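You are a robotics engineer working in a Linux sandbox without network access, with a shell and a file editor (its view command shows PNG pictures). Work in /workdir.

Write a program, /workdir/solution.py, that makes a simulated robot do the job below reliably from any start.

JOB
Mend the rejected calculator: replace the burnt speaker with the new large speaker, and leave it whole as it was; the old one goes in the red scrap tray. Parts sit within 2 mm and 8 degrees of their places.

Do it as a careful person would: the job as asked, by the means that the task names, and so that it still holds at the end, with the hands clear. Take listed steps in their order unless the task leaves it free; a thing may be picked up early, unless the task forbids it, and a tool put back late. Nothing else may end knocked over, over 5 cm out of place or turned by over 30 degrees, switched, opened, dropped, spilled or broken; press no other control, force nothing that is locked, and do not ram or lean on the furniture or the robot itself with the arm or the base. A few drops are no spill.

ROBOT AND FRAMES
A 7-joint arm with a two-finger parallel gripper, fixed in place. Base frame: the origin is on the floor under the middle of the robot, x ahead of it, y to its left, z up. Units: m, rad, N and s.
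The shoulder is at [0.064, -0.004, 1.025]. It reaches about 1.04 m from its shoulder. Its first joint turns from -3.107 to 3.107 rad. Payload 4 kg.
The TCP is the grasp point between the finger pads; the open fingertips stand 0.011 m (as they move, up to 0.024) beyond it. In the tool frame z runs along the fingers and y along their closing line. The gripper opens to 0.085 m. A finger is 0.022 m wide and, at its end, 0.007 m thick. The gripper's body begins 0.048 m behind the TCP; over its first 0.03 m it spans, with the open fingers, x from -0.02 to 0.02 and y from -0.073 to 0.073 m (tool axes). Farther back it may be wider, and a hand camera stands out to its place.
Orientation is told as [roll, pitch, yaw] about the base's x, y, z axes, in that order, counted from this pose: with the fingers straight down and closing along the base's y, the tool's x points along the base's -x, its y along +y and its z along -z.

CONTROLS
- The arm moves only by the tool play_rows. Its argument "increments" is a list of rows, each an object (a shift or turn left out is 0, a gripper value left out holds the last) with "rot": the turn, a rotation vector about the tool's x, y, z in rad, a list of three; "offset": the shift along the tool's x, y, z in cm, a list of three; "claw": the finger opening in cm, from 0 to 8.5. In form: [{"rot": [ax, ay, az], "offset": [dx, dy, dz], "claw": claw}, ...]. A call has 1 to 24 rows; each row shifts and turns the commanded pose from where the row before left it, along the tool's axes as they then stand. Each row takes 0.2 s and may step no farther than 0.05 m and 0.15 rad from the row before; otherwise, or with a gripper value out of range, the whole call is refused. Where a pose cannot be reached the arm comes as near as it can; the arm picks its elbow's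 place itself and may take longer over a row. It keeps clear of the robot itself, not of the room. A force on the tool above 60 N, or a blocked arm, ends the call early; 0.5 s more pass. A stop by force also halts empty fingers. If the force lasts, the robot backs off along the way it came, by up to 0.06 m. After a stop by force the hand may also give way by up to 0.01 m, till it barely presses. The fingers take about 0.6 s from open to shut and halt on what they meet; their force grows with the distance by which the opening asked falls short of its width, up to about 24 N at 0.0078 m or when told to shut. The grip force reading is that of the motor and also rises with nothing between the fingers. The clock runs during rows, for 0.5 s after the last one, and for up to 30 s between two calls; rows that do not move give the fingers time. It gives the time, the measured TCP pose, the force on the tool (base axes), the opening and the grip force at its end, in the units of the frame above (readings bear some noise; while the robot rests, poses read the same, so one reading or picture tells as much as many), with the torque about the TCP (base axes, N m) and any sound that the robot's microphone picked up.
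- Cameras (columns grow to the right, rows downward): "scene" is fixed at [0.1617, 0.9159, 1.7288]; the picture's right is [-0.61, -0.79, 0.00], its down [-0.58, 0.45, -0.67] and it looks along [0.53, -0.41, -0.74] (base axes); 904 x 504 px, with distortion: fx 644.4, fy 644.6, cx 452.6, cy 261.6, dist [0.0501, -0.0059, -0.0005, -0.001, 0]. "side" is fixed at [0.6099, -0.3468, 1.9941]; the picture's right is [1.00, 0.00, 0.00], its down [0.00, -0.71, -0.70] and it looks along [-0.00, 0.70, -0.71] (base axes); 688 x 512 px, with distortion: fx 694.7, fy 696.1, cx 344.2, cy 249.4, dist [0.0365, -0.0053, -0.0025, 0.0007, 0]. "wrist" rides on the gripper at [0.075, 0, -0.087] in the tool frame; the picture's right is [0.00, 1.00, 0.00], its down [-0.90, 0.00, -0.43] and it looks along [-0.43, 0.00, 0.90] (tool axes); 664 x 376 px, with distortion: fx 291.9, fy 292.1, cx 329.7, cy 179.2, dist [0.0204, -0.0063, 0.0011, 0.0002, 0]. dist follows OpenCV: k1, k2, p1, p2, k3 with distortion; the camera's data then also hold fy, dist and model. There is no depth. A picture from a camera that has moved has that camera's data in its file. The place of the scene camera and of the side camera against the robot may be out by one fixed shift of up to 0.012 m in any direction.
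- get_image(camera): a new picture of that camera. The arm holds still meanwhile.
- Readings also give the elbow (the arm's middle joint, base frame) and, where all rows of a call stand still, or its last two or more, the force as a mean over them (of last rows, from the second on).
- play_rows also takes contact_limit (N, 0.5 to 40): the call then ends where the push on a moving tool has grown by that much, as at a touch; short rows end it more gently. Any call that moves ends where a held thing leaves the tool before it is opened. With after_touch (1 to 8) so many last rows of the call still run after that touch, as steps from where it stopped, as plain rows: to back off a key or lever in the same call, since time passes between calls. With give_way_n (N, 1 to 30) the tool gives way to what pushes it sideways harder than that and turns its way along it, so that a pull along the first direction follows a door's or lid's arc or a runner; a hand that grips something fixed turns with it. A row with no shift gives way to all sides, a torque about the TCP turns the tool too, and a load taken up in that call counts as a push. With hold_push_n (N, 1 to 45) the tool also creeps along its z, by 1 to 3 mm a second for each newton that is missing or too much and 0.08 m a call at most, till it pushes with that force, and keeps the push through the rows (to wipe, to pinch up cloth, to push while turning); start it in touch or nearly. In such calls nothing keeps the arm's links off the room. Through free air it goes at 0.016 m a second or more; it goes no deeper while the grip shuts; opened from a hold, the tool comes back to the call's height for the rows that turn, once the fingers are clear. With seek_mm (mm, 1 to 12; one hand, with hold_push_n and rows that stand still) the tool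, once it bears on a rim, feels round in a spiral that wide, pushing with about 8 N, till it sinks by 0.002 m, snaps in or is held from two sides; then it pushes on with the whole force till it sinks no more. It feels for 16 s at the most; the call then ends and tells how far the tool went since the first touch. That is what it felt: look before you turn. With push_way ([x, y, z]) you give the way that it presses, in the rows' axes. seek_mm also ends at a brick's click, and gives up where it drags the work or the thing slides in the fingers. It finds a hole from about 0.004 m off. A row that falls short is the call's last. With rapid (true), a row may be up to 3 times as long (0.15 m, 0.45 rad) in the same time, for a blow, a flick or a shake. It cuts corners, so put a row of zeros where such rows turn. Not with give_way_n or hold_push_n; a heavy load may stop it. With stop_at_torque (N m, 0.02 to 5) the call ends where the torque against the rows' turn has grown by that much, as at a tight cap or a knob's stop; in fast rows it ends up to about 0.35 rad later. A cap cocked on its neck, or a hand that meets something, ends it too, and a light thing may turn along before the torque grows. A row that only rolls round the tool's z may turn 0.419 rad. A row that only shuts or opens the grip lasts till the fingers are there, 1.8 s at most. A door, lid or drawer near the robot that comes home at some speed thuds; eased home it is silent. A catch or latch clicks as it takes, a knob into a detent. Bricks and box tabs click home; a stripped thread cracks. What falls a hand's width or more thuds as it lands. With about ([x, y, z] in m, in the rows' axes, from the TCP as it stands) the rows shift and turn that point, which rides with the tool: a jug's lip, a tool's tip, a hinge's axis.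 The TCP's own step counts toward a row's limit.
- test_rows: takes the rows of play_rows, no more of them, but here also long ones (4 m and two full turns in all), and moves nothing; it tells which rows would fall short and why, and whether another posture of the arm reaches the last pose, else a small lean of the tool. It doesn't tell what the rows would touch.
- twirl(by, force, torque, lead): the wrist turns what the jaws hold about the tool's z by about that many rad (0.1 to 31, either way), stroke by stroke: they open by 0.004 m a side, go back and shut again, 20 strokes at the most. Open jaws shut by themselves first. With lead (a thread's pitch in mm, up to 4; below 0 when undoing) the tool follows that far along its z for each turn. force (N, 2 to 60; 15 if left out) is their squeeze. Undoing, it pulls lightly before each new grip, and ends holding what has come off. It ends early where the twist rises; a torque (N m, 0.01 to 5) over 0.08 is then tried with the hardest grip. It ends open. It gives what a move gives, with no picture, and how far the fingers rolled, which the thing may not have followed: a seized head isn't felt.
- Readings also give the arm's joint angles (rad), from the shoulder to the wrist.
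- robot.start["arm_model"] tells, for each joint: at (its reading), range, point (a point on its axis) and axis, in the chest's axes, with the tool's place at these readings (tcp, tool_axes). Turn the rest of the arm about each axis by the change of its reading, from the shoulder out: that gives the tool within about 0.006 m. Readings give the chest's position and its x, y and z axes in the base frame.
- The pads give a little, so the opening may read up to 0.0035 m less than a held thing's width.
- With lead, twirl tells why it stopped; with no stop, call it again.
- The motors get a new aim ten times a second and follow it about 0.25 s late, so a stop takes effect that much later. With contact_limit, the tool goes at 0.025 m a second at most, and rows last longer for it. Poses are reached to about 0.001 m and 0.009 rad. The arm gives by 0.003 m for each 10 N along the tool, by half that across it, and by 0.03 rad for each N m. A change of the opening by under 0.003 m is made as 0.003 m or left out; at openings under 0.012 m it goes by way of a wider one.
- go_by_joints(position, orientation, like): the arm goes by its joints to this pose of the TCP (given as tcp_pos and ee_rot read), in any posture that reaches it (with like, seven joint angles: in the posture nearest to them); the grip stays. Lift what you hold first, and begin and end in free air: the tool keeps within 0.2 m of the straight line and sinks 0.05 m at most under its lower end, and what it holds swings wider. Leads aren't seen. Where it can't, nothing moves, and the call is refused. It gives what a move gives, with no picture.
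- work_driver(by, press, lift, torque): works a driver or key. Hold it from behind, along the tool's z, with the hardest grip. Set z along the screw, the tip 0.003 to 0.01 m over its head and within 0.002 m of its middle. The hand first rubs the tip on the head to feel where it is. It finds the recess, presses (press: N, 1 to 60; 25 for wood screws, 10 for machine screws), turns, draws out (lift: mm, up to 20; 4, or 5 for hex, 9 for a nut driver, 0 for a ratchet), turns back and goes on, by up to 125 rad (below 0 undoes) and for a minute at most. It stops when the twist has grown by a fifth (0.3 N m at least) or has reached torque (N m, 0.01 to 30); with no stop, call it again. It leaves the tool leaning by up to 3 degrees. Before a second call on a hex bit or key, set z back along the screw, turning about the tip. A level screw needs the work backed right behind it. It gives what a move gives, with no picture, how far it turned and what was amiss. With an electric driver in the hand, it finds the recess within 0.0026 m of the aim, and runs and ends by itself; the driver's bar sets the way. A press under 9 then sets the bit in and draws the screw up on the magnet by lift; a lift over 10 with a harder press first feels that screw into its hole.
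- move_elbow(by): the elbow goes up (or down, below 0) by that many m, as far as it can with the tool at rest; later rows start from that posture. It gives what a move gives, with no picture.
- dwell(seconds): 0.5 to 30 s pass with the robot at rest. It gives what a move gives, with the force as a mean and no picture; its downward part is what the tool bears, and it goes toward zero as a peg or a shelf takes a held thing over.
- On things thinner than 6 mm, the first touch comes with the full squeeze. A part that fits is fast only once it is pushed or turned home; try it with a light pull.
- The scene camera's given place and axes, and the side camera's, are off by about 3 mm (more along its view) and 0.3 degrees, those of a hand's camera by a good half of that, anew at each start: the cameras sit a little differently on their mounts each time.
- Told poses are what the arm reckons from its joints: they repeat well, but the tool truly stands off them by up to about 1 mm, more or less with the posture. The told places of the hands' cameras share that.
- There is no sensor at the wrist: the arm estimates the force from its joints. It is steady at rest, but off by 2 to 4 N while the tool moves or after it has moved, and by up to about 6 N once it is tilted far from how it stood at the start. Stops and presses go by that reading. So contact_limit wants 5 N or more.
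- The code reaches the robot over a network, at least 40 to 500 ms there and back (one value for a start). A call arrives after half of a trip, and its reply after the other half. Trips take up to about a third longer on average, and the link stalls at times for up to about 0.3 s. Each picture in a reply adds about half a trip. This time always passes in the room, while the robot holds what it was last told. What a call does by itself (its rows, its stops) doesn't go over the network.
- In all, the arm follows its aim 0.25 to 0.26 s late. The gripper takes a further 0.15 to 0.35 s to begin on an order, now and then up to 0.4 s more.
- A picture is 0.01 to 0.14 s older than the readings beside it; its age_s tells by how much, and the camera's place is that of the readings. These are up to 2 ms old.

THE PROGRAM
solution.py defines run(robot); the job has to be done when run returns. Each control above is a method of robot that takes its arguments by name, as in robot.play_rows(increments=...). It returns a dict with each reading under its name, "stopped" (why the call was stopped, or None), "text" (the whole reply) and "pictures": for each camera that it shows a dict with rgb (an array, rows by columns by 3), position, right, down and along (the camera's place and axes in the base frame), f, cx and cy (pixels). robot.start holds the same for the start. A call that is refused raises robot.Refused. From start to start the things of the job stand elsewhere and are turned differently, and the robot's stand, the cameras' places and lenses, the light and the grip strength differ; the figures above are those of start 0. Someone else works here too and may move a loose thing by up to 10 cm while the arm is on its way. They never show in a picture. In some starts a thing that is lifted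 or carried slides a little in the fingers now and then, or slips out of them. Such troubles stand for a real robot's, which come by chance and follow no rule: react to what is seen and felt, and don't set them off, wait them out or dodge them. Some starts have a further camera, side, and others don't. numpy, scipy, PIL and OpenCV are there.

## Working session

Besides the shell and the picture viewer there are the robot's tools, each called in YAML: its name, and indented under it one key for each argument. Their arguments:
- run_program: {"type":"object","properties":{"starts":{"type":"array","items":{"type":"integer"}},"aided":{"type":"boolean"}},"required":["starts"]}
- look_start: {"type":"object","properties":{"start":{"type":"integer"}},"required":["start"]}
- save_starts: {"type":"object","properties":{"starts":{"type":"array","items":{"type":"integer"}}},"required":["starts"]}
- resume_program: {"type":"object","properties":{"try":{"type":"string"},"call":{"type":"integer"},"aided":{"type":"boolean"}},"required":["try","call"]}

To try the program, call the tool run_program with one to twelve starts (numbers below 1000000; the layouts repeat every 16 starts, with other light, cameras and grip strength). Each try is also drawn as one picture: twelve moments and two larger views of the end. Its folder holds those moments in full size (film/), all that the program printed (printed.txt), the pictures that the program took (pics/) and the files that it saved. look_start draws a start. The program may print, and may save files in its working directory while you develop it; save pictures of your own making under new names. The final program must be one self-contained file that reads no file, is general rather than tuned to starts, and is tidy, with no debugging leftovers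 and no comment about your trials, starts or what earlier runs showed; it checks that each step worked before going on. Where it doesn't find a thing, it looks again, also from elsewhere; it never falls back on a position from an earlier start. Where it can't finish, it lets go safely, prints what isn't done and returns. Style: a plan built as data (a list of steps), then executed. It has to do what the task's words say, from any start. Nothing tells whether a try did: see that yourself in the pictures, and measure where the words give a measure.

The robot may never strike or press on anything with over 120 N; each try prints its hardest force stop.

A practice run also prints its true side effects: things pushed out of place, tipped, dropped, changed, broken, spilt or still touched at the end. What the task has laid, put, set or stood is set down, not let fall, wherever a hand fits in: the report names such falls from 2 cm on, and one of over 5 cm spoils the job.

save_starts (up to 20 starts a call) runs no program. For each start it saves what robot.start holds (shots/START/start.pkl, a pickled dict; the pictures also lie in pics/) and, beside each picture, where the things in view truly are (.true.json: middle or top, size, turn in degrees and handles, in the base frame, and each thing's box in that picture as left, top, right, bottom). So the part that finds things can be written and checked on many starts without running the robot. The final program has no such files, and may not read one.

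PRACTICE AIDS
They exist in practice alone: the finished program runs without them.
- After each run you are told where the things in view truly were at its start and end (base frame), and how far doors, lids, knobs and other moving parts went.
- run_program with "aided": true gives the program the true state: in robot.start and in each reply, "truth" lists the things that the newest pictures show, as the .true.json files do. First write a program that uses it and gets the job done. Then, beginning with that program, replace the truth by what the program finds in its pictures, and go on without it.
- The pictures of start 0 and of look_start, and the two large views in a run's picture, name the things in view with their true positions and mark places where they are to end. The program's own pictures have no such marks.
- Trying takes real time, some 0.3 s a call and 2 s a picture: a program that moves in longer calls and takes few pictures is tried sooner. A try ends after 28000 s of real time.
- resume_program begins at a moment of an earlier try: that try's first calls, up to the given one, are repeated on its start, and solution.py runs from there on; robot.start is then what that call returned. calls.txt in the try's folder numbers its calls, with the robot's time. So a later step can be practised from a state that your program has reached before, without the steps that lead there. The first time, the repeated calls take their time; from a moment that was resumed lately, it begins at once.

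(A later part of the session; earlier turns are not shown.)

```bash
cd /workdir; cat dev/p3_vision.py dev/p4_bench.py
```

```text
# ---------------------------------------------------------------- pictures

GAMMA = 2.2             # edges are located in linear light, where blur does not shift them
FAINT_EDGE = 3.0        # grey levels per pixel
ONE_SIDE = 0.4          # the share of a whole model's edges that faces one way

# How far a thing is likely to be from a guess, along and about its own axes.
LEVEL = (0.005, 0.005, 1e-5, 1e-4, 1e-4, 0.2)
ANY_HEIGHT = (0.02, 0.02, 0.03, 1e-4, 1e-4, 0.1)
ASKEW = (0.005, 0.005, 0.01, 0.2, 0.2, 0.2)
TUMBLED = (0.01, 0.01, 0.01, 0.5, 0.5, 0.3)
IN_FIXTURE = (0.002, 0.002, 0.002, 1e-4, 1e-4, 0.02)
AS_GRIPPED = (0.002, 0.001, 1e-5, 0.002, 1e-4, 0.02)
SLID = (0.004, 0.001, 0.004, 0.002, 0.1, 0.02)


@dataclass
class Sighting:
    pose: np.ndarray
    match: float        # share of the visible edges that lie where the model has them
    seen: float         # share of the model's edges that are in view

    @property
    def score(self):
        return self.match * min(1.0, self.seen / 0.5)

    @property
    def evidence(self):
        """For comparing attitudes that show different shares of the edges."""
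        return self.seen * (self.match - 0.4)

    @property
    def plausible(self):
        return self.score > 0.5

    @property
    def sure(self):
        return self.score > 0.68


class View:
    """One picture with its camera's pose; for the hand camera also the tool's, and its opening."""

    def __init__(self, picture, camera, tool=None, opening=0.0):
        self.rgb = cv2.GaussianBlur((picture["rgb"] / np.float32(255)) ** GAMMA, (0, 0), 0.7)
        self.focal = np.array([picture["f"], picture.get("fy", picture["f"])])
        self.centre = np.array([picture["cx"], picture["cy"]])
        self.distortion = picture.get("dist", (0, 0, 0, 0, 0))
        self.camera, self.tool, self.opening = camera, tool, opening
        self.case = None        # its pose, if what it hides is to be left out

    def pixels(self, local):
        """Pixels of points given in the camera's axes."""
        k1, k2, p1, p2, k3 = self.distortion
        depth = np.maximum(local[..., 2], 1e-4)
        x, y = (np.clip(local[..., i] / depth, -1.6, 1.6) for i in (0, 1))
        r2 = x * x + y * y
        gain = 1 + r2 * (k1 + r2 * (k2 + r2 * k3))
        bent = np.stack([x * gain + 2 * p1 * x * y + p2 * (r2 + 2 * x * x),
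                         y * gain + 2 * p2 * x * y + p1 * (r2 + 2 * y * y)], -1)
        return bent * self.focal + self.centre

    def shows(self, local, pixels):
        """Which points lie within the picture and not behind the gripper or the case."""
        size = np.array(self.rgb.shape[1::-1])
        shown = (local[..., 2] > 0.02) & np.all((pixels > 3) & (pixels < size - 4), axis=-1)
        if self.tool is not None:
            to_tool = inv(self.tool) @ self.camera
            shown &= ~behind_gripper(to_tool[:3, 3], carry(to_tool, local), self.opening)
        if self.case is not None:
            to_case = inv(self.case) @ self.camera
            shown[shown] = ~behind_case(to_case[:3, 3], carry(to_case, local[shown]))
        return shown

    def colours(self, pixels):
        flat = pixels.reshape(len(pixels), -1, 2).astype(np.float32)
        found = cv2.remap(self.rgb, flat, None, cv2.INTER_LINEAR, borderMode=cv2.BORDER_REPLICATE)
        return found.reshape(pixels.shape[:-1] + (3,))

    def sample(self, points):
        """The colours at points of the base frame, and which of them are in view."""
        local = carry(inv(self.camera), points)
        pixels = self.pixels(local)
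        return 255 * self.colours(pixels) ** (1 / GAMMA), self.shows(local, pixels)

    def edges(self, model, placing, reach):
        """Search across each model edge, `reach` pixels to either side, for the picture's edge.

        Returns which samples are in view, and for each the edge's pixel, normal and strength."""
        local = carry(placing, model.points)
        pixels = self.pixels(local)
        tangent = self.pixels(carry(placing, model.points + 0.2 * MM * model.tangents)) - pixels
        inward = self.pixels(carry(placing, model.points + 0.2 * MM * model.inward)) - pixels
        tangent /= norm(tangent, axis=1, keepdims=True) + 1e-9
        normal = tangent[:, ::-1] * (1, -1)
        normal *= np.sign(np.sum(normal * inward, axis=1, keepdims=True))
        shown = self.shows(local, pixels) & model.faces(inv(placing)[:3, 3])

        steps = np.arange(-reach - 1, reach + 1.01, 0.5)
        grid = (pixels[:, None, None] + steps[None, :, None, None] * normal[:, None, None]
                + np.array([-1.0, 0, 1])[None, None, :, None] * tangent[:, None, None])
        colours = self.colours(grid).mean(axis=2)
        to_grey_levels = 255 / GAMMA * (colours.mean(axis=(1, 2)) + 0.004) ** (1 / GAMMA - 1)
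        profile = np.einsum("nsc,nc,n->ns", colours, model.channels, to_grey_levels)
        slope, steps = profile[:, 2:] - profile[:, :-2], steps[1:-1]
        left, mid, right = slope[:, :-2], slope[:, 1:-1], slope[:, 2:]
        peaks = np.where((mid >= left) & (mid > right), np.maximum(mid, 0), 0)
        best = np.argmax(peaks * np.exp(-0.5 * (steps[1:-1] / reach) ** 2), axis=1)
        left, mid, right, peak = (a[np.arange(len(best)), best] for a in (left, mid, right, peaks))
        offset = steps[1:-1][best] + 0.25 * (right - left) / np.maximum(2 * mid - left - right, 1e-6)
        strength = shown * peak ** 2 / (peak ** 2 + FAINT_EDGE ** 2)
        return shown, pixels + np.where(peak > 0, offset, 0)[:, None] * normal, normal, strength


def camera_pose(picture):
    pose = motion(picture["position"])
    axes = np.array([picture["right"], picture["down"], picture["along"]]).T
    pose[:3, :3] = Rotation.from_matrix(axes).as_matrix()
    return pose


def behind_gripper(eye, points, opening):
    """Which points (tool frame) the fingers, their links or the palm hide from the eye."""
    hidden = np.zeros(points.shape[:-1], bool)
    for x, near, far, inner, outer in GRIPPER_SHAPE:
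        with np.errstate(divide="ignore", invalid="ignore"):
            share = (x - eye[0]) / (points[..., 0] - eye[0])
            y = np.abs(eye[1] + share * (points[..., 1] - eye[1])) - opening / 2
            z = eye[2] + share * (points[..., 2] - eye[2])
        hidden |= (share > 0) & (share < 1.02) & (z > near) & (z < far) & (y > inner) & (y < outer)
    return hidden


def behind_case(eye, points):
    """Which points (the case's frame) it or its fixture hides from the eye."""
    rays = (eye - points) / (eye - points)[:, 2:]
    return np.any([depths_in(CASE_BLOCKS, points + rise * MM * rays) > 0 for rise in (5, 9, 14, 20, 28)], axis=0)


def adjust(model, views, placing, spread, reaches):
    """Find the parameters for which placing(parameters, view) lays the model on its edges.

    `spread` tells how far each parameter is likely to be from zero."""
    spread = np.array(spread, float)
    values = np.zeros(len(spread))
    for reach in reaches:
        found = [view.edges(model, placing(values, view), reach) for view in views]
        strength = np.concatenate([edges[3] for edges in found])

        def gaps(trial):
            return np.concatenate([
                np.sum((view.pixels(carry(placing(trial, view), model.points)) - pixels) * normal, axis=1)
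                for view, (_, pixels, normal, _) in zip(views, found)])

        gap = gaps(values)
        slopes = np.stack([(gaps(values + step) - gap) / 1e-5 for step in 1e-5 * np.eye(len(values))], 1)
        step = np.zeros(len(values))
        for width in (reach, reach / 2, reach / 3, reach / 3):
            weight = strength / (1 + ((gap + slopes @ step) / width) ** 2) ** 2
            step = -np.linalg.solve(slopes.T * weight @ slopes + np.diag(spread ** -2),
                                    slopes.T * weight @ gap + values * spread ** -2)
        values += step
    shown = np.concatenate([edges[0] for edges in found])
    match = np.sum(strength * (np.abs(gaps(values)) < 1.0)) / max(shown.sum(), 1)
    return values, match, shown.mean()


def has_tint(model, view, pose):
    colours, shown = view.sample(carry(pose, model.surface))
    red, green, _ = colours[shown].T
    return shown.any() and model.tint[0] <= np.median((red - green) / (red + green + 1)) <= model.tint[1]


def fit(model, view, guess, spread, reaches=(8, 6, 4, 3, 2, 2)):
    """Refine a guessed pose against a view."""
    to_camera = inv(view.camera)
    twist, match, seen = adjust(model, [view], lambda trial, _: to_camera @ twisted(guess, trial), spread, reaches)
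    pose = twisted(guess, twist)
    return Sighting(pose, match * has_tint(model, view, pose), seen)


def best_of(sightings, margin=0.0):
    """The best sighting; the first one unless another beats it by the margin."""
    best = max(sightings, key=lambda sighting: sighting.score)
    return best if best.score > sightings[0].score + margin else sightings[0]


def settle(model, view, guess, supports):
    """Fit a thing as resting level at one of the heights, unless it clearly lies otherwise."""
    def resting(pose):
        z = min(supports, key=lambda support: abs(support - pose[2, 3]))
        eye, ray = view.camera[:3, 3], pose[:3, 3] - view.camera[:3, 3]
        return fit(model, view, upright(eye + ray * (z - eye[2]) / ray[2], yaw_of(pose)), LEVEL, (5, 4, 3, 2, 2))

    askew = fit(model, view, guess, ASKEW)
    return best_of([best_of([resting(guess), resting(askew.pose)]), askew], margin=0.1)


def edge_field(view, points, channel):
    """The direction of the picture's edges on a grid of points, faint edges counting less."""
    colours, shown = view.sample(points)
    grey = cv2.GaussianBlur((colours @ channel).astype(np.float32), (0, 0), 0.8)
    field = np.dstack([cv2.Sobel(grey, -1, 1, 0), cv2.Sobel(grey, -1, 0, 1)]) / 8
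    field /= norm(field, axis=2, keepdims=True) + FAINT_EDGE
    return field * cv2.erode(shown.astype(np.uint8), np.ones((3, 3)))[..., None]


def candidates(model, view, centre, span, z, count=3):
    """The likeliest upright poses at height z within `span` of the centre, with their scores."""
    cell = max(model.radius / 22, 1.2 * MM)
    rim = int(model.radius / cell) + 2
    ticks = cell * np.arange(-int(span / cell) - rim, int(span / cell) + rim + 1)
    grid = np.dstack([*np.meshgrid(ticks + centre[0], ticks + centre[1]), np.zeros((len(ticks),) * 2)])
    yaws = np.linspace(0, model.period, int(model.period * model.radius / (2 * cell)) + 1, endpoint=False)
    scores = np.zeros((len(yaws),) + (len(ticks) - 2 * rim,) * 2, np.float32)
    for layer in model.layers():
        points, inward = model.points[layer], model.inward[layer]
        field = edge_field(view, grid + (z + points[:, 2].mean()) * UP, model.channels[layer][0])
        for score, yaw in zip(scores, yaws):
            turn = upright((0, 0, 0), yaw)
            columns, rows, _ = np.round(carry(turn, points) / cell).astype(int).T + rim
            template = np.zeros((2 * rim + 1, 2 * rim + 1, 2), np.float32)
            np.add.at(template, (rows, columns), carry(turn, inward)[:, :2] / len(model.points))
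            score += cv2.matchTemplate(field, template, cv2.TM_CCORR)
    best, found = scores.max(axis=0), []
    for _ in range(count):
        row, column = np.unravel_index(best.argmax(), best.shape)
        yaw = yaws[scores[:, row, column].argmax()]
        found.append((best[row, column], upright(grid[row + rim, column + rim] + z * UP, yaw)))
        cv2.circle(best, (int(column), int(row)), rim // 2, -1, cv2.FILLED)
    return found


def find(model, view, centre, span, supports):
    """The best sighting of a thing within `span` of the centre."""
    found = [candidate for z in supports for candidate in candidates(model, view, centre, span, z)]
    found.sort(key=lambda candidate: -candidate[0])
    return best_of([settle(model, view, pose, supports) for _, pose in found[:5]])


def find_shut_case(view, centre, span, z):
    return best_of([fit(SHUT_CASE, view, pose, ANY_HEIGHT) for _, pose in candidates(SHUT_CASE, view, centre, span, z)])


def colour_blobs(bounds, views, near, span):
    """The likeliest places in space of a speaker-sized thing of this colour."""
    ticks = np.arange(-span, span, 0.004)
    grid = near + np.stack(np.meshgrid(ticks, ticks, 0.004 * np.arange(14)), -1)
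    votes = 0
    for colours, shown in (view.sample(grid) for view in views):
        ratios = -np.diff(colours) / (colours[..., :2] + colours[..., 1:] + 1)
        votes += shown & np.all((ratios > bounds[0]) & (ratios < bounds[1]), axis=-1)
    blobs = gaussian_filter(votes ** 2.0, 1.5) - gaussian_filter(votes ** 2.0, (5, 5, 1.5))
    for _ in range(3):
        middle = grid.reshape(-1, 3)[blobs.argmax()]
        blobs[norm(grid - middle, axis=-1) < 0.03] = -np.inf
        yield motion(middle)


def likely_places(part, views, near, span):
    """Where a tumbled part may be: where its colour is, or edges like those of its top or long side."""
    models = [part.model]
    if part.is_round:
        yield from colour_blobs(FLANGE_COLOURS[part], views, near, span)
    else:
        length, *widths = np.divide(part.size, MM)
        models += [Model(np.pi, ANY_TINT, box(length, width, 5, part.model.channels[0])) for width in widths]
    found = [candidate for model, view, rise in product(models, views[:3], (-0.005, 0.015))
             for candidate in candidates(model, view, near, span, near[2] + rise, count=6)]
    yield from (pose for _, pose in sorted(found, key=lambda candidate: -candidate[0]))


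def distinct(poses, gap):
    """The poses that are not close to an earlier one."""
    kept = []
    for pose in poses:
        if all(distance(pose, other) > gap for other in kept):
            kept.append(pose)
    return kept


def fit_tumbled(part, views, middle):
    """Fit the part, in whatever attitude, to the views that show the place of its middle."""
    def refined(model, guess, reaches):
        twist, match, seen = adjust(model, views, lambda trial, view: inv(view.camera) @ twisted(guess, trial),
                                    TUMBLED, reaches)
        return Sighting(twisted(guess, twist), match, seen / ONE_SIDE), model

    views = [view for view in views if view.sample(middle[None, None, :3, 3])[1].all()]
    if len(views) < 2:
        return Sighting(middle, 0, 0)
    headings = np.linspace(0, 2 * np.pi, 6 if part.is_round else 2, endpoint=False)
    turns = [(roll, 0, 0) for roll in (5, 50, 90, 130, 175)] + [(0, 45, 0)] * (not part.is_round)
    guesses = [spun(levelled(middle), heading) @ motion(turn=np.multiply(turn, DEG)) @ motion(-0.003 * UP)
               for heading, turn in product(headings, turns)]
    rough = [refined(model, guess, (12, 8, 5, 3)) for model, guess in product(part.wholes, guesses)]
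    rough.sort(key=lambda found: -found[0].evidence)
    fine = [refined(model, sighting.pose, (6, 4, 3, 2, 2)) for sighting, model in rough[:4]]
    sighting, model = max(fine, key=lambda found: found[0].evidence)
    sighting.match *= np.mean([has_tint(model, view, sighting.pose) for view in views]) >= 0.5
    return sighting


def fit_in_fingers(part, view, guess):
    """Fit a held part as it was gripped, unless it has clearly slid along the pads or pitched."""
    slides = [(x, 0, z, 0, 0, 0) for x in (0, -0.004, 0.004) for z in (0, -0.005)]
    slides += [(0, 0, -0.002, 0, pitch, 0) for pitch in (-0.2, 0.2)]
    slid = best_of([fit(part.model, view, twisted(guess, slide), SLID) for slide in slides], margin=0.03)
    sighting = best_of([fit(part.model, view, guess, AS_GRIPPED), slid], margin=0.08)
    if part.fine_model is not None:
        fine = fit(part.fine_model, view, sighting.pose, SLID if sighting is slid else AS_GRIPPED, (3, 3, 2, 2))
        if fine.match > 0.5:
            sighting.pose = fine.pose
    return sighting


# ---------------------------------------------------------------- the bench

# The hand's frame lies between the fingertips, with z up when they point down and the camera
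# towards -x. A finger's back stands this far out from its pad at these heights.
FINGER_BACK = np.array([(0, 0), (7, 0), (8, 8), (12, 12), (14, 22), (22, 39), (44, 51)]) * MM
PALM_POINTS = np.array([(x, y, 62) for x in (-20, 20) for y in range(-72, 73, 12)]
                       + [(42, y, z) for y in range(-40, 41, 20) for z in range(95, 171, 15)]
                       + [(x, y, 85) for x in range(-110, -29, 16) for y in range(-40, 41, 16)]) * MM
PAD_WIDTH = 0.022
CLEARANCE = 0.0015
DOUBT = 0.002           # about the place of a tumbled part


def tip_rise(opening):
    """The fingers swing on links, so they draw back as they open."""
    return (opening / 2 - 0.006) ** 2 / 0.106


def finger_points(grip):
    """Points on the underside of both fingers, in the hand's frame."""
    outwards = np.arange(0, FINGER_BACK[-1, 0], 2 * MM)
    heights = np.interp(outwards, *FINGER_BACK.T) + tip_rise(grip.width)
    return np.array([(x, side * (grip.opening / 2 + y), z) for x in PAD_WIDTH * np.linspace(-0.5, 0.5, 5)
                     for side in (-1, 1) for y, z in zip(outwards, heights)])


@dataclass
class Grip:
    """A way to take a part. Only a plain one serves to put it in."""
    hand: np.ndarray    # in the part's frame
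    width: float
    opening: float
    oddness: float
    plain: bool = False

    @property
    def least_opening(self):
        """Below this the fingers are empty. A pinched part may turn between them, down to its thinnest."""
        return self.width - 0.004 if self.plain else 0.0005


def plain_grips(part):
    """By the middle of the handle: as the part lies, then from other sides and less widely open."""
    width, middle = part.handle[1], (part.grip_height - tip_rise(part.handle[1])) * UP
    return [Grip(upright(middle, turn), width, width + slack,
                 0.5 * (slack < SLACKS[0]) + 0.4 * (turn > 0 and not part.is_round), plain=True)
            for turn, slack in product(np.arange(0, 2 * np.pi, part.model.period), SLACKS)]


def pinch(points, tips):
    """The grip on those of a part's points that lie between the pads, with the fingertips at this pose.

    It is the odder the less it bites, the more the part flares out beyond the pads, and the farther
    the two contacts are from facing each other."""
    points = carry(inv(tips), points)
    within = np.minimum(PAD_WIDTH / 2 - np.abs(points[:, 0]), points[:, 2])
    if within.max() <= DOUBT:
        return Grip(tips, 0, 0, 50 - within.max() / MM)
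    firm, touched, loose = (points[within > margin] for margin in (DOUBT, 0, -DOUBT))
    left, right = (touched[y < y.min() + MM][:, ::2] for y in (touched[:, 1], -touched[:, 1]))
    skew = norm(np.maximum(0, np.maximum(left.min(axis=0) - right.max(axis=0), right.min(axis=0) - left.max(axis=0))))
    width, span = np.ptp(touched[:, 1]), np.ptp(loose[:, 1])
    flare = (span - np.ptp(firm[:, 1])) / (2 * DOUBT)
    bite = np.prod(np.minimum(np.ptp(firm[:, ::2], axis=0), (0.018, 0.008))) / MM ** 2
    hand = tips @ motion((0, loose[:, 1].min() + span / 2, -tip_rise(width)))
    return Grip(hand, width, max(span + SLACKS[1], 0.013), 1.5 * flare + skew / 0.008 + 100 / (bite + 10))


@dataclass
class Upset:
    """A way to turn a part: take it, stand it on a free spot, and drag it on from there before letting it go."""
    grips: list
    standing: np.ndarray    # the hand's pose on the spot
    drag: tuple = (0, 0, 0)
    tilt: float = 0         # of the parts that it serves for


def somersault(tilt, width, sides, take_at, stand_at, drag=(0, 0)):
    """An upset about the line between the fingers, for a part that rests in the open.

    Places are x and z (mm) and the hand's lean (degrees)."""
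    def pose(x, z, lean=0):
        return motion((x * MM, 0, z * MM), (0, lean * DEG, 0))

    width *= MM
    hand = pose(*take_at) @ motion(-tip_rise(width) * UP)
    grips = [Grip(upright((0, 0, 0), turn) @ hand, width, width + slack, 0.5 * (slack < SLACKS[0]))
             for turn, slack in product(np.linspace(0, 2 * np.pi, sides, endpoint=False), SLACKS)]
    return Upset(grips, pose(*stand_at), pose(*drag)[:3, 3], tilt * DEG)


SPEAKER_UPSETS = [somersault(180, 36, sides=8, take_at=(0, 4.5, -20), stand_at=(0, 12, 30)),
                  somersault(131, 36, sides=1, take_at=(0, 8, -20), stand_at=(0, 12, 58))]
UPSETS = {BURNT_SPEAKER: SPEAKER_UPSETS, NEW_SPEAKER: SPEAKER_UPSETS, HATCH: [],
          RETAINER: [somersault(180, 68, sides=2, take_at=(0, 4.5, -20), stand_at=(0, 12, 58)),
                     somersault(90, 68, sides=1, take_at=(0, 10, -20), stand_at=(0, 12, 58))],
          BOARD: [somersault(180, 36, sides=2, take_at=(-33, 2.5, 0), stand_at=(-55, 82, 85), drag=(45, -12))]}


def footing(part, pose):
    """The upright frame under a tumbled part, with y along the line that somersaults turn it about."""
    x, y, _ = pose[:3, 0] if part is BOARD else -pose[:3, 2]
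    return upright((*pose[:2, 3], carry(pose, part.points)[:, 2].min()), np.arctan2(y, x))


def righting(grip, points, top):
    """The upset that leans the hand so as to turn a pinched part's top upwards; it leans farther ahead than aside."""
    x, y, z = top @ grip.hand[:3, :3]
    heading = np.arctan2(y, x)
    lean = min(np.arctan2(np.hypot(x, y), z), (30 + 25 * np.cos(heading) ** 2) * DEG)
    hand = motion(turn=lean * np.array([np.sin(heading), -np.cos(heading), 0]))
    return Upset([grip], raised(hand, -carry(hand @ inv(grip.hand), points)[:, 2].min()))


class Bench:
    """A map of what is not bare mat round the calculator."""

    CELL = 0.004

    def __init__(self, case, views, places):
        self.frame = raised(case, -CASE_HEIGHT)
        ticks = self.CELL * np.arange(-110, 111)
        self.points = carry(self.frame, np.dstack([*np.meshgrid(ticks, ticks), np.zeros((len(ticks),) * 2)]))
        known = self.area(self.frame, np.add(FIXTURE_SIZE, 0.03))
        surround = self.area(self.frame, np.add(FIXTURE_SIZE, 0.08)) & ~known
        for thing, pose in places.items():
            known |= self.area(pose, thing.room + 0.016 + thing.size[2])
        bare = self.like_the_mat(views, surround) | known
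        self.clutter = cv2.medianBlur((~bare).astype(np.uint8), 3) > 0
        self.barred = self.area(self.frame, FIXTURE_SIZE)

    def like_the_mat(self, views, surround):
        """The cells that some view shows in the hue of the mat round the fixture."""
        tints = []
        for view in views:
            colours, shown = view.sample(self.points)
            red, green, blue = np.moveaxis(colours, 2, 0)
            tints.append(shown * ((red - green) + 1j * ((red + green) / 2 - blue)) / (colours.mean(axis=2) + 10))
        tints = np.array(tints)
        samples = tints[(tints != 0) & surround]
        likeness = tints / (np.median(samples.real) + 1j * np.median(samples.imag))
        return np.any((np.abs(np.angle(likeness)) < 20 * DEG) & (np.abs(likeness) > 0.3), axis=0)

    def area(self, pose, size):
        """The cells under a rectangle round the pose."""
        local = carry(inv(upright(pose[:3, 3], yaw_of(pose))), self.points)
        return np.all(np.abs(local[..., :2]) < np.divide(size, 2), axis=2)

    def hand_area(self, hand):
        """The cells under the gripper's body and the camera."""
        return self.area(hand, (0.05, 0.15)) | self.area(hand @ motion((-0.07, 0, 0)), (0.09, 0.09))

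    def taken(self, places):
        areas = [self.area(pose, thing.room) for thing, pose in places.items()]
        return np.any([self.clutter, self.barred, *areas], axis=0)

    def bar(self, pose, size):
        self.barred |= self.area(pose, size)

    def cluttered(self, points):
        """The share of the points that lie over clutter."""
        middle = len(self.clutter) // 2
        columns, rows, _ = np.clip(np.round(carry(inv(self.frame), points) / self.CELL).astype(int), -middle, middle).T
        return self.clutter[rows + middle, columns + middle].mean()

    def clutter_between(self, start, end):
        x, y, _ = (end - start)[:3, 3]
        lane = upright((start + end)[:3, 3] / 2, np.arctan2(y, x))
        return np.any(self.clutter & self.area(lane, (np.hypot(x, y), 0.08)))

    def overlap(self, points, places):
        """How deep the points reach into the bench, the case or the things in these places."""
        bodies = [(thing.blocks, pose) for thing, pose in places.items()]
        bodies.append((CASE_BLOCKS, raised(self.frame, CASE_HEIGHT)))
        return max(depths_in(body, carry(inv(pose), points)).max() for body, pose in bodies)

    def is_vacant(self, pose, places):
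        point = raised(pose, 0.004)[None, :3, 3]
        return self.overlap(point, places) < 0 and not self.cluttered(point)

    def admits(self, part, pose, places):
        """Whether the part can lie so: on something, in nothing, and not where there was clutter before."""
        points = carry(pose, part.points)
        return abs(self.overlap(points, places)) < 0.006 and self.cluttered(points) < 0.7

    def crowding(self, hand, grip, places):
        """How much is in the way of the hand in this pose; a millimetre of overlap counts as one."""
        fingers, palm = carry(hand, finger_points(grip)), carry(hand, PALM_POINTS)
        overlap = self.overlap(np.vstack([fingers, palm]), places)
        return max(overlap + CLEARANCE, 0) / MM + 3 * self.cluttered(fingers) + self.cluttered(palm)

    def free_spot(self, room, places, shoulder, reach):
        """A place with that much room: near the calculator and the robot, away from the tray, and open to the hand."""
        def overlap(layer, area):
            return cv2.filter2D(layer.astype(np.float32), -1, (area / area.sum()).astype(np.float32))

        def away_from(point):
            return norm((self.points - point)[..., :2], axis=2)

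        taken = self.taken(places)
        remoteness = away_from(self.frame[:3, 3]) + away_from(shoulder) - 0.6 * away_from(places[TRAY][:3, 3])
        options = []
        for turn, surcharge in ((-np.pi / 2, 0), (0, 0.05)):
            pose = spun(self.frame, turn)
            cost = (remoteness + surcharge + 0.7 * overlap(taken, self.area(pose, room + 0.05))
                    + overlap(self.clutter, self.hand_area(pose)))
            cost[(away_from(shoulder) > reach) | (overlap(taken, self.area(pose, room + 0.014)) > 1e-4)] = np.inf
            options.append((cost.min(), upright(self.points.reshape(-1, 3)[cost.argmin()], yaw_of(pose))))
        cost, spot = min(options, key=lambda option: option[0])
        if np.isinf(cost):
            raise Unfinished("there is no free place on the bench")
        return spot
```

```bash
cd /workdir; cat dev/p5_arm.py dev/p7_plan.py
```

```text
# ---------------------------------------------------------------- the arm

TIP = 0.0237
HAND = motion((0, 0, TIP), (0, np.pi, 0))   # leads from the tool's frame to the hand's, and back

SHOULDER = np.array([0.06, 0.0, 0.0])   # from the chest
ARM_LENGTH = 0.728                      # from the shoulder to the wrist, nearly stretched
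HAND_LENGTH = 0.333                     # from the wrist to the fingertips
UPRIGHT_REACH = 0.712
WRIST_LIMIT = 2.75
WIDE_OPEN = 0.085
DRIFT = 0.003
TOUCH = 0.0025                          # the lag that counts as a touch
GUARD = 10.0                            # newtons at which a guarded move ends
ROW_TURN = 0.14
ROWS_PER_CALL = 24


class Arm:
    """Moves the hand, and keeps track of what it holds and of what has been heard."""

    def __init__(self, robot):
        self.robot = robot
        self.reading = robot.start
        self.shoulder = robot.start["chest position"] + np.array(robot.start["chest axes"]).T @ SHOULDER
        self.aim = self.pose
        self.told_mount = inv(self.pose @ HAND) @ camera_pose(robot.start["pictures"]["wrist"])
        self.mount = self.told_mount
        self.part = None
        self.grip = None
        self.held = None        # the part's pose in the hand's frame
        self.click = None       # the last sound of a latch: "pop" or "snap"

    @property
    def pose(self):
        turn = Rotation.from_euler("xyz", self.reading["ee_rot"]).as_rotvec()
        return motion(self.reading["tcp_pos"], turn) @ motion(-TIP * UP)

    @property
    def lag(self):
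        """How far the hand is held back above its aim; it pushes with about 1.4 N a millimetre."""
        return self.pose[2, 3] - self.aim[2, 3]

    @property
    def in_usual_posture(self):
        return abs(wrapped(self.reading["joint angles"][6] - self.wrist_angle(self.pose))) < 0.9

    def view(self, name, picture):
        if name != "wrist":
            return View(picture, camera_pose(picture))
        tool = camera_pose(picture) @ inv(self.told_mount)
        return View(picture, tool @ self.mount, tool, self.reading["opening"])

    def look(self, name="wrist"):
        return self.view(name, self.robot.get_image(camera=name)["pictures"][name])

    def bearing(self, pose):
        x, y, _ = pose[:3, 3] - self.shoulder
        return np.arctan2(y, x)

    def wrist_angle(self, hand):
        """About where the last joint stands with the hand in this pose."""
        return wrapped(np.pi + yaw_of(hand) - self.bearing(hand))

    def overreach(self, hand):
        return max(0.0, norm(carry(hand, HAND_LENGTH * UP) - self.shoulder) - ARM_LENGTH)

    def within_reach(self, hand):
        """The pose, with the fingers leaning outwards if the arm is too short for it as it is."""
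        bearing = self.bearing(hand)
        for lean in np.arange(0, 45) * DEG:
            leaning = tipped(hand, lean * np.array([np.sin(bearing), -np.cos(bearing), 0]))
            if not self.overreach(leaning):
                return leaning
        raise Unfinished("a place is out of the arm's reach")

    def jump(self, target):
        """Go by the joints, into the elbow-up posture that all other moves count on.

        While the arm finds no way there, ask again from a little nearer."""
        target = self.within_reach(target)
        order = {"position": carry(target, TIP * UP).tolist(),
                 "orientation": Rotation.from_matrix(target[:3, :3]).as_euler("xyz").tolist(),
                 "like": [self.bearing(target), 0.7, 0, 0.9, 0, 1.4, self.wrist_angle(target)]}
        for _ in range(6):
            with suppress(self.robot.Refused):
                return self.note(self.robot.go_by_joints(**order), target)
            self.move(motion((target - self.aim)[:3, 3] / 8) @ self.aim)
        raise Retry("the arm finds no way to a pose")

    def move(self, target, step=0.04, pause=0, guarded=False):
        """Go in a straight line, turning the way that the last joint allows.

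        Rows are relative, so the aim is a reckoning; a pause in free air takes out its drift."""
        start, target = self.aim, self.within_reach(target)
        shift, lean = target[:3, 3] - start[:3, 3], lean_of(target) - lean_of(start)
        spin = self.wrist_angle(target) - self.wrist_angle(start) + wrapped(self.bearing(target) - self.bearing(start))
        count = max(1, int(np.ceil(max(norm(shift) / step, (abs(spin) + norm(lean)) / ROW_TURN) - 1e-6)))
        way = [tipped(upright(start[:3, 3] + done * shift, yaw_of(start) + done * spin), lean_of(start) + done * lean)
               for done in np.linspace(0, 1, count + 1)] + [target] * pause
        steps = [inv(before @ HAND) @ after @ HAND for before, after in zip(way, way[1:])]
        rows = [{"rot": turn_of(row).tolist(), "offset": (100 * row[:3, 3]).tolist()} for row in steps]
        limit = {"contact_limit": GUARD} if guarded else {}
        for first in range(0, len(rows), ROWS_PER_CALL):
            batch = rows[first:first + ROWS_PER_CALL]
            self.note(self.robot.play_rows(increments=batch, **limit), way[first + len(batch)])
        if pause and distance(self.pose, self.aim) < DRIFT:
            self.aim = motion((self.pose - self.aim)[:3, 3] / 2) @ self.aim

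    def note(self, reading, aim):
        """Take in a call's reply, and complain if the call has not gone as asked."""
        self.reading, self.aim = reading, aim
        for click in re.findall("pop|snap", str(reading.get("heard", ""))):
            self.click = click
        halt = reading["stopped"] or next((key for key in reading if key.startswith("out of reach")), None)
        if halt:
            self.aim = self.pose
        if self.part is not None and reading["opening"] < self.grip.least_opening:
            part, self.part = self.part, None
            raise Dropped(part, self.pose @ self.held)
        if halt:
            raise Retry(halt)

    def sink(self, z, lag=TOUCH):
        """Go down until the hand bears on something near height z; tells how much higher that is."""
        while self.lag < lag and self.aim[2, 3] > z - lag - 0.010:
            self.move(raised(self.aim, -0.004), step=0.002)
        return self.pose[2, 3] - z

    def relax(self):
        """Take the push off whatever the hand bears on."""
        self.move(at_height(self.aim, self.pose[2, 3] - 0.0005), step=0.01)

    def set_fingers(self, opening):
        self.part = None
        if abs(self.reading["opening"] - opening) > 0.002:
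            self.note(self.robot.play_rows(increments=[{"claw": 100 * opening}]), self.aim)

    def shut_on(self, part, grip, pose):
        """The pads centre the part and square it up, but leave it free to slide and pitch."""
        self.set_fingers(0.0)
        if not grip.least_opening < self.reading["opening"] < (grip.width + 0.002 if grip.plain else grip.opening):
            self.set_fingers(grip.opening)
            raise Retry(f"the fingers did not close on the {part.name}")
        held = inv(self.pose) @ pose
        self.part, self.grip = part, grip
        self.held = motion(held[:3, 3] * (1, 0, 1), lean_of(held) * (0, 1, 0))


# ---------------------------------------------------------------- the plan

@dataclass
class Step:
    text: str
    action: Callable
    parts: tuple = ()


PLAN = [
    Step("find the calculator", Job.find_calculator),
    Step("calibrate the hand camera", Job.calibrate_camera),
    Step("feel the height of the case", Job.feel_height),
    Step("find the tray, the new speaker and free places", Job.survey),
    Step("take the hatch off", Job.take_out, (HATCH,)),
    Step("take the voice board out", Job.take_out, (BOARD,)),
    Step("take the retainer out", Job.take_out, (RETAINER,)),
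    Step("lay the burnt speaker in the scrap tray", Job.scrap, (BURNT_SPEAKER,)),
    Step("put the new speaker in", Job.put_in, (NEW_SPEAKER,)),
    Step("put the retainer back", Job.put_in, (RETAINER,)),
    Step("put the voice board back", Job.put_in, (BOARD,)),
    Step("put the hatch back", Job.put_in, (HATCH,)),
    Step("take the hand away", Job.withdraw),
]


def perform(job, step):
    """Carry out a step, beginning it again as long as there are attempts left."""
    job.arm.click, job.refusals = None, 0
    for job.attempt in range(ATTEMPTS):
        try:
            step.action(job, *step.parts)
            return
        except (Retry, job.robot.Refused) as setback:
            print(f"{step.text}: {setback}")
            if isinstance(setback, Dropped):
                job.places[setback.part] = setback.pose
                job.fallen.add(setback.part)
    raise Unfinished("every attempt failed")


def run(robot):
    job = Job(robot)
    for index, step in enumerate(PLAN):
        try:
            perform(job, step)
        except Unfinished as reason:
            job.give_up()
            print(f"Stopped, because {reason}. Not done: " + "; ".join(left.text for left in PLAN[index:]) + ".")
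            return
    print("The calculator has its new speaker and is whole again; the burnt one is in the scrap tray.")
```

```bash
cd /workdir; cat dev/p6_job.py
```

```text
# ---------------------------------------------------------------- the job

CASE_TOPS = (0.80, 0.73, 0.87, 0.66, 0.94)              # heights at which to look for the case
BEARINGS = (0.0, 0.6, -0.6, 1.2, -1.2)                  # to look round from, if it is not in sight
OUTLOOK = 0.175                                         # height over the case for wide views
OUTLOOKS = ((-0.25, -0.06), (0.02, -0.02), (0.2, -0.04))
NUDGES = np.array([(0, 0), (1, 0), (-1, 0), (0, 1), (0, -1), (2, 0), (-2, 0)]) * MM
AIM_OFF = np.array([0.4, -0.4, 0]) * MM                 # for the camera's slant and the arm's creep as it sinks
UNLATCH_PUSHES = (0.008, 0.012, 0.016)
TRIAL_LIFT = 0.007                                      # less than the height of the fixture's walls
PRESS_LAG = 0.025
AWKWARD = 2.5                                           # the cost of a grip above which a better one is sought
ATTEMPTS = 20


class Job:
    def __init__(self, robot):
        self.robot = robot
        self.arm = Arm(robot)
        self.case = None
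        self.bench = None
        self.places = {}        # where each loose thing was last seen
        self.latched = {HATCH, BOARD, RETAINER}     # still to be freed
        self.speaker_offset = np.zeros(3)           # of the new speaker from the middle of its seat
        self.missed = []        # poses of the hand at which a grip has failed
        self.fallen = set()
        self.tumbled = None     # the pose of a part that cannot be taken in the plain way
        self.refusals = 0       # of a part to latch
        self.attempt = 0

    # ------------------------------------------------------------ getting to know the bench

    def find_calculator(self):
        pictures = self.robot.start["pictures"]
        names = sorted(pictures)
        views = [self.arm.view(name, pictures[name]) for name in names]
        home = self.arm.pose
        for turn in BEARINGS:
            if self.spot_case(views):
                return
            bearing = self.arm.bearing(home) + turn
            position = self.arm.shoulder + (0.45 * np.cos(bearing), 0.45 * np.sin(bearing), 0.1)
            self.arm.jump(upright(position, bearing - np.pi / 2))
            views = [self.arm.look(name) for name in names]
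        if not self.spot_case(views):
            raise Unfinished("the calculator is nowhere to be seen")

    def spot_case(self, views):
        """Search the views for the case, and confirm a find from right above it."""
        for z in CASE_TOPS:
            for view in views:
                sighting = find_shut_case(view, self.arm.shoulder, 0.8, z)
                if sighting.sure:
                    self.arm.jump(raised(sighting.pose, OUTLOOK))
                    sighting = find_shut_case(self.arm.look(), sighting.pose[:2, 3], 0.1, sighting.pose[2, 3])
                if sighting.sure:
                    self.case = sighting.pose
                    return True
        return False

    def calibrate_camera(self):
        """Views of the case from three sides tell how the hand camera really sits on its mount."""
        def placing(values, view):
            return inv(twisted(view.camera, values[6:])) @ twisted(self.case, values)

        views = []
        for turn in (-np.pi, -np.pi / 2, 0):
            self.arm.move(spun(raised(self.case, 0.046), turn), pause=2)
            views.append(self.arm.look())
        spread = (0.01, 0.01, 0.01, 1e-4, 1e-4, 0.05) + (0.002,) * 3 + (0.003,) * 3
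        values, match, _ = adjust(SHUT_CASE, views, placing, spread, (10, 8, 6, 4, 3, 2, 2))
        if match < 0.6:
            raise Retry("the views of the case do not agree")
        self.case = twisted(self.case, values)
        self.arm.mount = twisted(self.arm.mount, values[6:])

    def feel_height(self):
        """Pictures cannot tell how high the camera sits; a touch on the hatch does."""
        self.arm.move(raised(self.case, 0.03))
        self.arm.set_fingers(0.028)
        self.arm.move(raised(self.case, 0.012), step=0.01, pause=1)
        error = self.arm.sink(self.case[2, 3])
        touched = self.arm.lag > TOUCH
        self.arm.move(raised(self.case, 0.03))
        if not touched or abs(error) > 0.011:
            raise Retry("the hatch was not felt where it was seen")
        self.case = raised(self.case, error)
        self.arm.mount = motion(-error * UP) @ self.arm.mount

    def survey(self):
        self.arm.set_fingers(WIDE_OPEN)
        views = [self.look_from(hand) for hand in self.outlooks()]
        for thing in (TRAY, NEW_SPEAKER):
            sighting = best_of([find(thing.model, view, view.tool[:2, 3], 0.3, [self.bench_top]) for view in views])
            self.places[thing] = (sighting if sighting.sure else self.search(thing, self.case)).pose
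        self.bench = Bench(self.case, views, self.places)
        self.places.update({part: seat_of(part, self.case) for part in (HATCH, BOARD, RETAINER, BURNT_SPEAKER)})

    # ------------------------------------------------------------ the steps of the repair

    def take_out(self, part):
        self.grasp(part)
        if part in self.latched:
            self.unlatch(part)
        self.park(part)

    def scrap(self, part):
        self.grasp(part)
        spots = [upright(TRAY_FLOOR * UP, turn) for turn in np.arange(0, 2 * np.pi, np.pi / 4)]
        spot = min(spots, key=lambda spot: self.awkwardness(
            part, self.places[TRAY] @ spot @ inv(self.arm.held), self.arm.grip))
        self.approach(TRAY, spot @ inv(self.arm.held))
        self.set_down(part, self.places[TRAY] @ spot)
        self.resight(TRAY)
        inside = (inv(self.places[TRAY]) @ self.places[part])[:3, 3]
        if np.any(np.abs(inside[:2]) > (TRAY.room - part.size[0] / 2) / 2):
            raise Retry(f"the {part.name} is not in the tray")

    def put_in(self, part):
        if self.arm.click != "snap":
            self.take_squarely(part)
            self.line_up(part)
            self.lower_in(part)
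        if self.arm.part is not None:
            self.let_go(part)
        self.check_seated(part)

    def withdraw(self):
        self.arm.move(at_height(self.arm.aim, self.case[2, 3] + 0.12))

    def give_up(self):
        """Set down what the hand holds, and get clear of the work."""
        if self.bench is None:
            return
        part = self.arm.part
        with suppress(Retry, Unfinished, self.robot.Refused):
            if part is not None and part not in self.latched:
                self.park(part)
        with suppress(Retry, Unfinished, self.robot.Refused):
            if self.arm.part is not None:
                self.arm.sink(self.bench_top)
                self.let_go(part)
            self.withdraw()

    # ------------------------------------------------------------ looking

    @property
    def bench_top(self):
        return self.case[2, 3] - CASE_HEIGHT

    def supports(self, thing):
        """The heights at which the thing may rest level."""
        if thing is TRAY:
            return [self.bench_top]
        return [self.bench_top, self.bench_top + TRAY_FLOOR, self.case[2, 3] - thing.depth, self.case[2, 3]]

    def outlooks(self):
        return [self.case @ motion((x, y, OUTLOOK)) for x, y in OUTLOOKS]

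    def look_from(self, hand):
        self.travel(hand)
        return self.arm.look()

    def around(self, pose, height):
        """Three poses over a place from which the hand camera sees it from different sides."""
        above = upright((*pose[:2, 3], self.case[2, 3] + height), self.arm.bearing(pose))
        return [spun(above, turn * DEG) for turn in (-65, 180, 65)]

    def search(self, thing, near):
        """Look for a thing from farther off and from other sides, and then for one that has tumbled over."""
        if self.arm.part is None:
            self.arm.set_fingers(WIDE_OPEN)
        views = []
        for hand in self.around(near, 0.09) + self.outlooks():
            views.append(self.look_from(hand))
            sighting = find(thing.model, views[-1], hand[:2, 3], 0.25, self.supports(thing))
            if sighting.sure:
                return sighting
        if self.bench is not None and thing is not TRAY:
            poses = [sighting.pose for sighting in self.find_tumbled(thing, views, near, 0.16)]
            for pose in distinct(poses, 0.025)[:3]:
                self.inspect(thing, pose)
        raise Unfinished(f"the {thing.name} is nowhere to be seen")

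    def find_tumbled(self, part, views, near, span):
        """Sightings of the part in any attitude that its surroundings admit, the best first."""
        others = self.others(part)
        for view in views:
            view.case = self.case
        places = [near, *likely_places(part, views, at_height(near, self.bench_top + 0.008)[:3, 3], span)]
        places = distinct([place for place in places if self.bench.is_vacant(place, others)], 0.006)
        sightings = [fit_tumbled(part, views, place) for place in places[:10 if part.is_round else 40]]
        return sorted((sighting for sighting in sightings if self.bench.admits(part, sighting.pose, others)),
                      key=lambda sighting: -sighting.score)

    def inspect(self, part, pose):
        """Look closely at a place from three sides. If the part is there, note how it lies and begin again.

        Grey parts have many look-alikes, so they have to match better."""
        self.rise()
        self.arm.set_fingers(WIDE_OPEN)
        views = [self.look_from(hand) for hand in self.around(pose, 0.05)]
        for sighting in self.find_tumbled(part, views, pose, 0.02)[:1]:
            if sighting.score > (0.62 if part.model.tint == GREYISH else 0.45):
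                self.tumbled = sighting.pose
                raise Moved(f"the {part.name} lies awkwardly")

    def resight(self, thing):
        """Bring the thing's place up to date; tells whether it is still where it was."""
        last, view = self.places[thing], self.arm.look()
        sighting = settle(thing.model, view, last, self.supports(thing))
        if sighting.score < 0.8:
            sighting = best_of([sighting, find(thing.model, view, last[:2, 3], 0.13, self.supports(thing))], 0.03)
        unmoved = sighting.plausible and distance(last, sighting.pose) < 0.004
        if not (unmoved or sighting.sure):
            sighting = self.search(thing, last)
        self.places[thing] = spun_towards(sighting.pose, yaw_of(last), thing.model.period)
        return unmoved

    def sight_case(self, view):
        """The case has a little play in its fixture."""
        sighting = fit(CASE, view, self.case, IN_FIXTURE)
        if sighting.match < 0.4:
            raise Retry("the case is not to be made out")
        return sighting.pose

    def measure_grip(self, view):
        """See how the part sits in the fingers now; returns its pose."""
        hand = view.tool @ HAND
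        sighting = fit_in_fingers(self.arm.part, view, hand @ self.arm.held)
        if sighting.plausible and self.arm.grip.plain:
            self.arm.held = inv(hand) @ sighting.pose
        return hand @ self.arm.held

    def has_come_out(self, part):
        """With the hand a little raised: the part has come up, and the case has not."""
        view = self.arm.look()
        case = best_of([fit(CASE, view, raised(self.case, lift), IN_FIXTURE) for lift in (0, TRIAL_LIFT)]).pose
        rise = self.measure_grip(view)[2, 3] - seat_of(part, case)[2, 3]
        return case[2, 3] < self.case[2, 3] + TRIAL_LIFT / 2 and (self.arm.click == "pop" or rise > TRIAL_LIFT / 2)

    def check_seated(self, part):
        view = self.arm.look()
        case = self.sight_case(view)
        seat = seat_of(part, case)
        if part.latches:
            sighting = fit(part.model, view, seat, LEVEL)
            seated = sighting.plausible and self.arm.click == "snap"
        else:
            sighting = settle(part.model, view, seat, [seat[2, 3]])
            seated = sighting.sure and norm(lean_of(sighting.pose)) < 3 * DEG
        self.places[part] = sighting.pose
        if not seated or distance(seat, sighting.pose) > 0.002:
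            raise Retry(f"the {part.name} does not sit in its place")
        if part is NEW_SPEAKER:
            self.speaker_offset = (inv(seat) @ sighting.pose)[:3, 3] * (1, 1, 0)

    # ------------------------------------------------------------ handling

    def clear_height(self):
        """The height at which the fingers and what they hold pass over the case."""
        if self.arm.part is None:
            return self.case[2, 3] + 0.025
        ends = np.outer((-0.5, 0.5), (self.arm.part.size[0], 0, 0))
        return self.case[2, 3] + 0.012 - carry(self.arm.held, ends)[:, 2].min()

    def rise(self, z=0.0):
        z = max(z, self.clear_height())
        if self.arm.aim[2, 3] < z - 0.002:
            self.arm.move(at_height(self.arm.aim, z), step=0.02, pause=1)

    def travel(self, hand):
        """Go to above the pose, clear of the case, and by way of it if there is clutter in between."""
        z, step = max(hand[2, 3], self.clear_height()), 0.04 if self.arm.part is None else 0.03
        self.rise(min(z, self.clear_height() + 0.02))
        if not self.arm.in_usual_posture:
            self.rise(self.case[2, 3] + OUTLOOK)
            self.arm.jump(raised(self.case, OUTLOOK))
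        ends = self.arm.aim, hand
        off_the_case = all(flat_distance(self.case, end) > 0.1 for end in ends)
        if self.bench and off_the_case and self.bench.clutter_between(*ends):
            self.arm.move(at_height(self.case, z), step)
        self.arm.move(at_height(hand, z), step, pause=1)

    def approach(self, thing, hand):
        """Come just over a pose given in the thing's frame, making sure on the way that it is still there."""
        for move in (self.travel, lambda pose: self.arm.move(pose, step=0.02, pause=1, guarded=True)):
            move(self.places[thing] @ hand @ motion((0, 0, thing.size[2] + 0.006)))
            if not self.resight(thing):
                raise Moved(f"the {thing.name} is not where it was")

    def others(self, *things):
        return {thing: pose for thing, pose in self.places.items() if thing not in things}

    def awkwardness(self, part, hand, grip):
        """How badly the hand gets at a part in this pose."""
        misses = sum(distance(hand, miss) < 0.004 and abs(wrapped(yaw_of(hand) - yaw_of(miss), np.pi)) < 0.2
                     for miss in self.missed)
        return (self.bench.crowding(hand, grip, self.others(part)) + 1.3 * misses
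                + 10 * (abs(self.arm.wrist_angle(hand)) > WRIST_LIMIT)
                + 0.1 * abs(wrapped(yaw_of(hand) - yaw_of(self.case))))

    def cost_of(self, part, grip):
        return grip.oddness + self.awkwardness(part, self.places[part] @ grip.hand, grip)

    def best_grip(self, part, grips):
        return min(grips, key=lambda grip: self.cost_of(part, grip))

    def ready_fingers(self, grip):
        self.rise()
        self.arm.set_fingers(grip.opening)

    def close_in(self, part, grip):
        hand = self.places[part] @ grip.hand
        self.missed.append(hand)
        self.arm.set_fingers(grip.opening)
        self.arm.move(hand, step=0.008, pause=1, guarded=True)
        if self.arm.lag > 0.004:
            raise Retry(f"the fingers met something over the {part.name}")
        self.arm.shut_on(part, grip, self.places[part])
        self.missed.pop()

    def grasp(self, part):
        """Take the part in a plain grip, unless the hand has it so already."""
        if self.arm.part is not None:
            if self.arm.grip.plain:
                return
            self.park(part)
        if self.tumbled is not None:
            self.set_right(part)
        grip = self.best_grip(part, plain_grips(part)[:1 if part in self.latched else None])
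        if part not in self.latched and (self.cost_of(part, grip) > AWKWARD or tilt_of(self.places[part]) > 30 * DEG):
            self.inspect(part, self.places[part])
        self.ready_fingers(grip)
        self.approach(part, grip.hand)
        self.close_in(part, grip)

    def take_squarely(self, part):
        """Get a plain grip, and a fresh one now and then while the part will not go in.

        The retainer looks the same from both sides, but only latches the right way up."""
        if self.arm.part is not None and part is RETAINER and part in self.fallen and self.refusals >= 2:
            self.park(part)
            self.places[part], self.refusals = spun(self.places[part], np.pi / 2), 0
            for upset in UPSETS[part]:
                self.tip_over(part, upset)
        elif self.arm.part is not None and self.attempt % 3 == 2:
            self.park(part)
        self.grasp(part)

    def set_right(self, part):
        """Give a tumbled part a somersault if it rests in the open; else pinch it where the hand gets at it."""
        pose, self.tumbled = self.tumbled, None
        if part is RETAINER and tilt_of(pose) > 100 * DEG:
            pose = pose @ motion(part.size[2] * UP, (np.pi, 0, 0))
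        self.places[part] = footing(part, pose)
        fitting = [upset for upset in UPSETS[part] if abs(tilt_of(pose) - upset.tilt) < 15 * DEG
                   and self.cost_of(part, self.best_grip(part, upset.grips)) < AWKWARD]
        self.tip_over(part, fitting[0] if fitting else self.plan_pinch(part, inv(self.places[part]) @ pose))

    def plan_pinch(self, part, lying):
        """Search all ways to hold the hand for the best pinch on a part that lies so on its footing."""
        def grip_at(yaw, roll, pitch, x, z):
            return pinch(points, upright(middle, yaw) @ motion(turn=(roll, pitch, 0)) @ motion((x, 0, z)))

        def cost(values):
            grip = grip_at(*values)
            hand = self.places[part] @ grip.hand
            return self.cost_of(part, grip) + tilt_of(hand) + self.arm.overreach(hand) / 0.01

        points = carry(lying, part.points)
        middle = points.mean(axis=0)
        bounds = np.outer((np.pi, 30 * DEG, 35 * DEG, part.size[0] / 2, 0.02), (-1, 1))
        best = differential_evolution(cost, bounds, strategy="rand1bin", maxiter=120, polish=False, seed=self.attempt)
        return righting(grip_at(*best.x), points, lying[:3, 2])

    def tip_over(self, part, upset):
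        """The hand leans across the arm's plane, where the wrist does not have to pass through straight."""
        grip = self.best_grip(part, upset.grips)
        self.ready_fingers(grip)
        self.travel(self.places[part] @ grip.hand @ motion(0.07 * UP))
        self.close_in(part, grip)
        others = self.others(part)
        spot = self.bench.free_spot(np.full(2, max(part.size[0], 0.06)), others, self.arm.shoulder, UPRIGHT_REACH)
        spots = [upright(spot[:3, 3], self.arm.bearing(spot) + turn * DEG) for turn in (115, -115, 135, -135)]
        spot = min(spots, key=lambda spot: self.bench.crowding(spot @ upset.standing, grip, others))
        hand = spot @ upset.standing
        above = at_height(spot, hand[2, 3] + 0.07)
        self.travel(above)
        self.arm.move(raised(hand, 0.07))
        self.arm.move(raised(hand, 0.016), step=0.02, pause=1, guarded=True)
        self.arm.sink(max(hand[2, 3] - 0.01, self.bench_top))
        self.arm.move(motion(spot[:3, :3] @ upset.drag) @ self.arm.aim, step=0.005)
        self.arm.relax()
        self.arm.set_fingers(grip.opening)
        self.places[part] = spot
        self.arm.move(raised(self.arm.aim, 0.07))
        self.arm.move(above)

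    def unlatch(self, part):
        """The case lies loose, so it is pushed against its fixture's wall while the part is pulled."""
        start = self.arm.aim
        for push in UNLATCH_PUSHES:
            for pull in np.arange(0, 0.03, 0.002):
                if self.arm.click == "pop" or self.arm.pose[2, 3] > start[2, 3] + 0.004:
                    break
                self.arm.move(start @ motion((0, push + pull / 4, pull)), step=0.004)
            self.arm.move(raised(start, max(TRIAL_LIFT, pull if self.arm.click == "pop" else 0)), pause=1)
            if self.has_come_out(part):
                self.latched.remove(part)
                return
            self.arm.click = None
            self.arm.move(start, step=0.004)
        self.let_go(part)
        raise Retry(f"the {part.name} does not come out")

    def park(self, part):
        spot = self.bench.free_spot(part.room, self.others(part), self.arm.shoulder, UPRIGHT_REACH)
        self.travel(spot @ inv(self.arm.held))
        self.set_down(part, spot)

    def set_down(self, part, spot):
        self.measure_grip(self.arm.look())
        hand = spot @ inv(self.arm.held)
        self.arm.move(raised(hand, 0.008), step=0.015)
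        if self.arm.sink(hand[2, 3]) < 0.012:
            self.let_go(part)
            self.places[part] = spot
            self.resight(part)
            if norm(lean_of(self.places[part])) < 6 * DEG:
                return
        self.bench.bar(spot, part.room)
        raise Retry(f"something is in the way of the {part.name}")

    def let_go(self, part):
        self.arm.relax()
        self.places[part] = self.arm.pose @ self.arm.held
        self.arm.set_fingers(self.arm.grip.opening)
        self.rise(self.places[part][2, 3] + part.size[2] + 0.015)

    def line_up(self, part):
        """Hold the part just over its seat, by comparing it with the case in one picture.

        The retainer has to pass over both its pins and the speaker's magnet."""
        off_centre = self.speaker_offset / 2 if part is RETAINER else 0
        over_seat = motion(AIM_OFF + off_centre + (part.entry + 0.003) * UP)
        self.travel(seat_of(part, self.case) @ inv(self.arm.held))
        for _ in range(4):
            view = self.arm.look()
            pose = self.measure_grip(view)
            wanted = seat_of(part, self.sight_case(view)) @ over_seat
            hand = wanted @ inv(pose) @ self.arm.aim
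            if flat_distance(wanted, pose) > 0.002:
                self.arm.move(at_height(hand, max(hand[2, 3], self.arm.aim[2, 3])), step=0.01)
            self.arm.move(hand, step=0.01, pause=1)
            if flat_distance(wanted, pose) < 0.0007 and distance(wanted, pose) < 0.003:
                return

    def lower_in(self, part):
        """Where the part lands on a pin or rim, lift it and try a little to the side.

        If it is nowhere as low as expected, a second round settles for the lowest place of the first."""
        above = self.arm.aim
        z = (seat_of(part, self.case) @ inv(self.arm.held))[2, 3]
        snug, gaps = part.snug, []
        for nudge in [*NUDGES, *NUDGES]:
            if len(gaps) == len(NUDGES):
                snug = min(min(gaps) + 0.0005, part.snug + 0.003)
            if gaps:
                self.arm.move(at_height(self.arm.aim, above[2, 3]))
                self.arm.move(above @ motion((*nudge, 0)))
            gaps.append(self.arm.sink(z, lag=0.004))
            if gaps[-1] < snug or self.arm.click == "snap":
                return self.press_home(part, z)
        raise Retry(f"the {part.name} did not sink into its seat")

    def press_home(self, part, z):
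        while part.latches and self.arm.click != "snap":
            if self.arm.lag > PRESS_LAG or self.arm.aim[2, 3] < z - PRESS_LAG - 0.008:
                self.arm.relax()
                self.refusals += 1
                raise Retry(f"the {part.name} did not latch")
            self.arm.move(raised(self.arm.aim, -0.003), step=0.003)


def seat_of(part, case):
    return case @ motion((0, 0, -part.depth))
```

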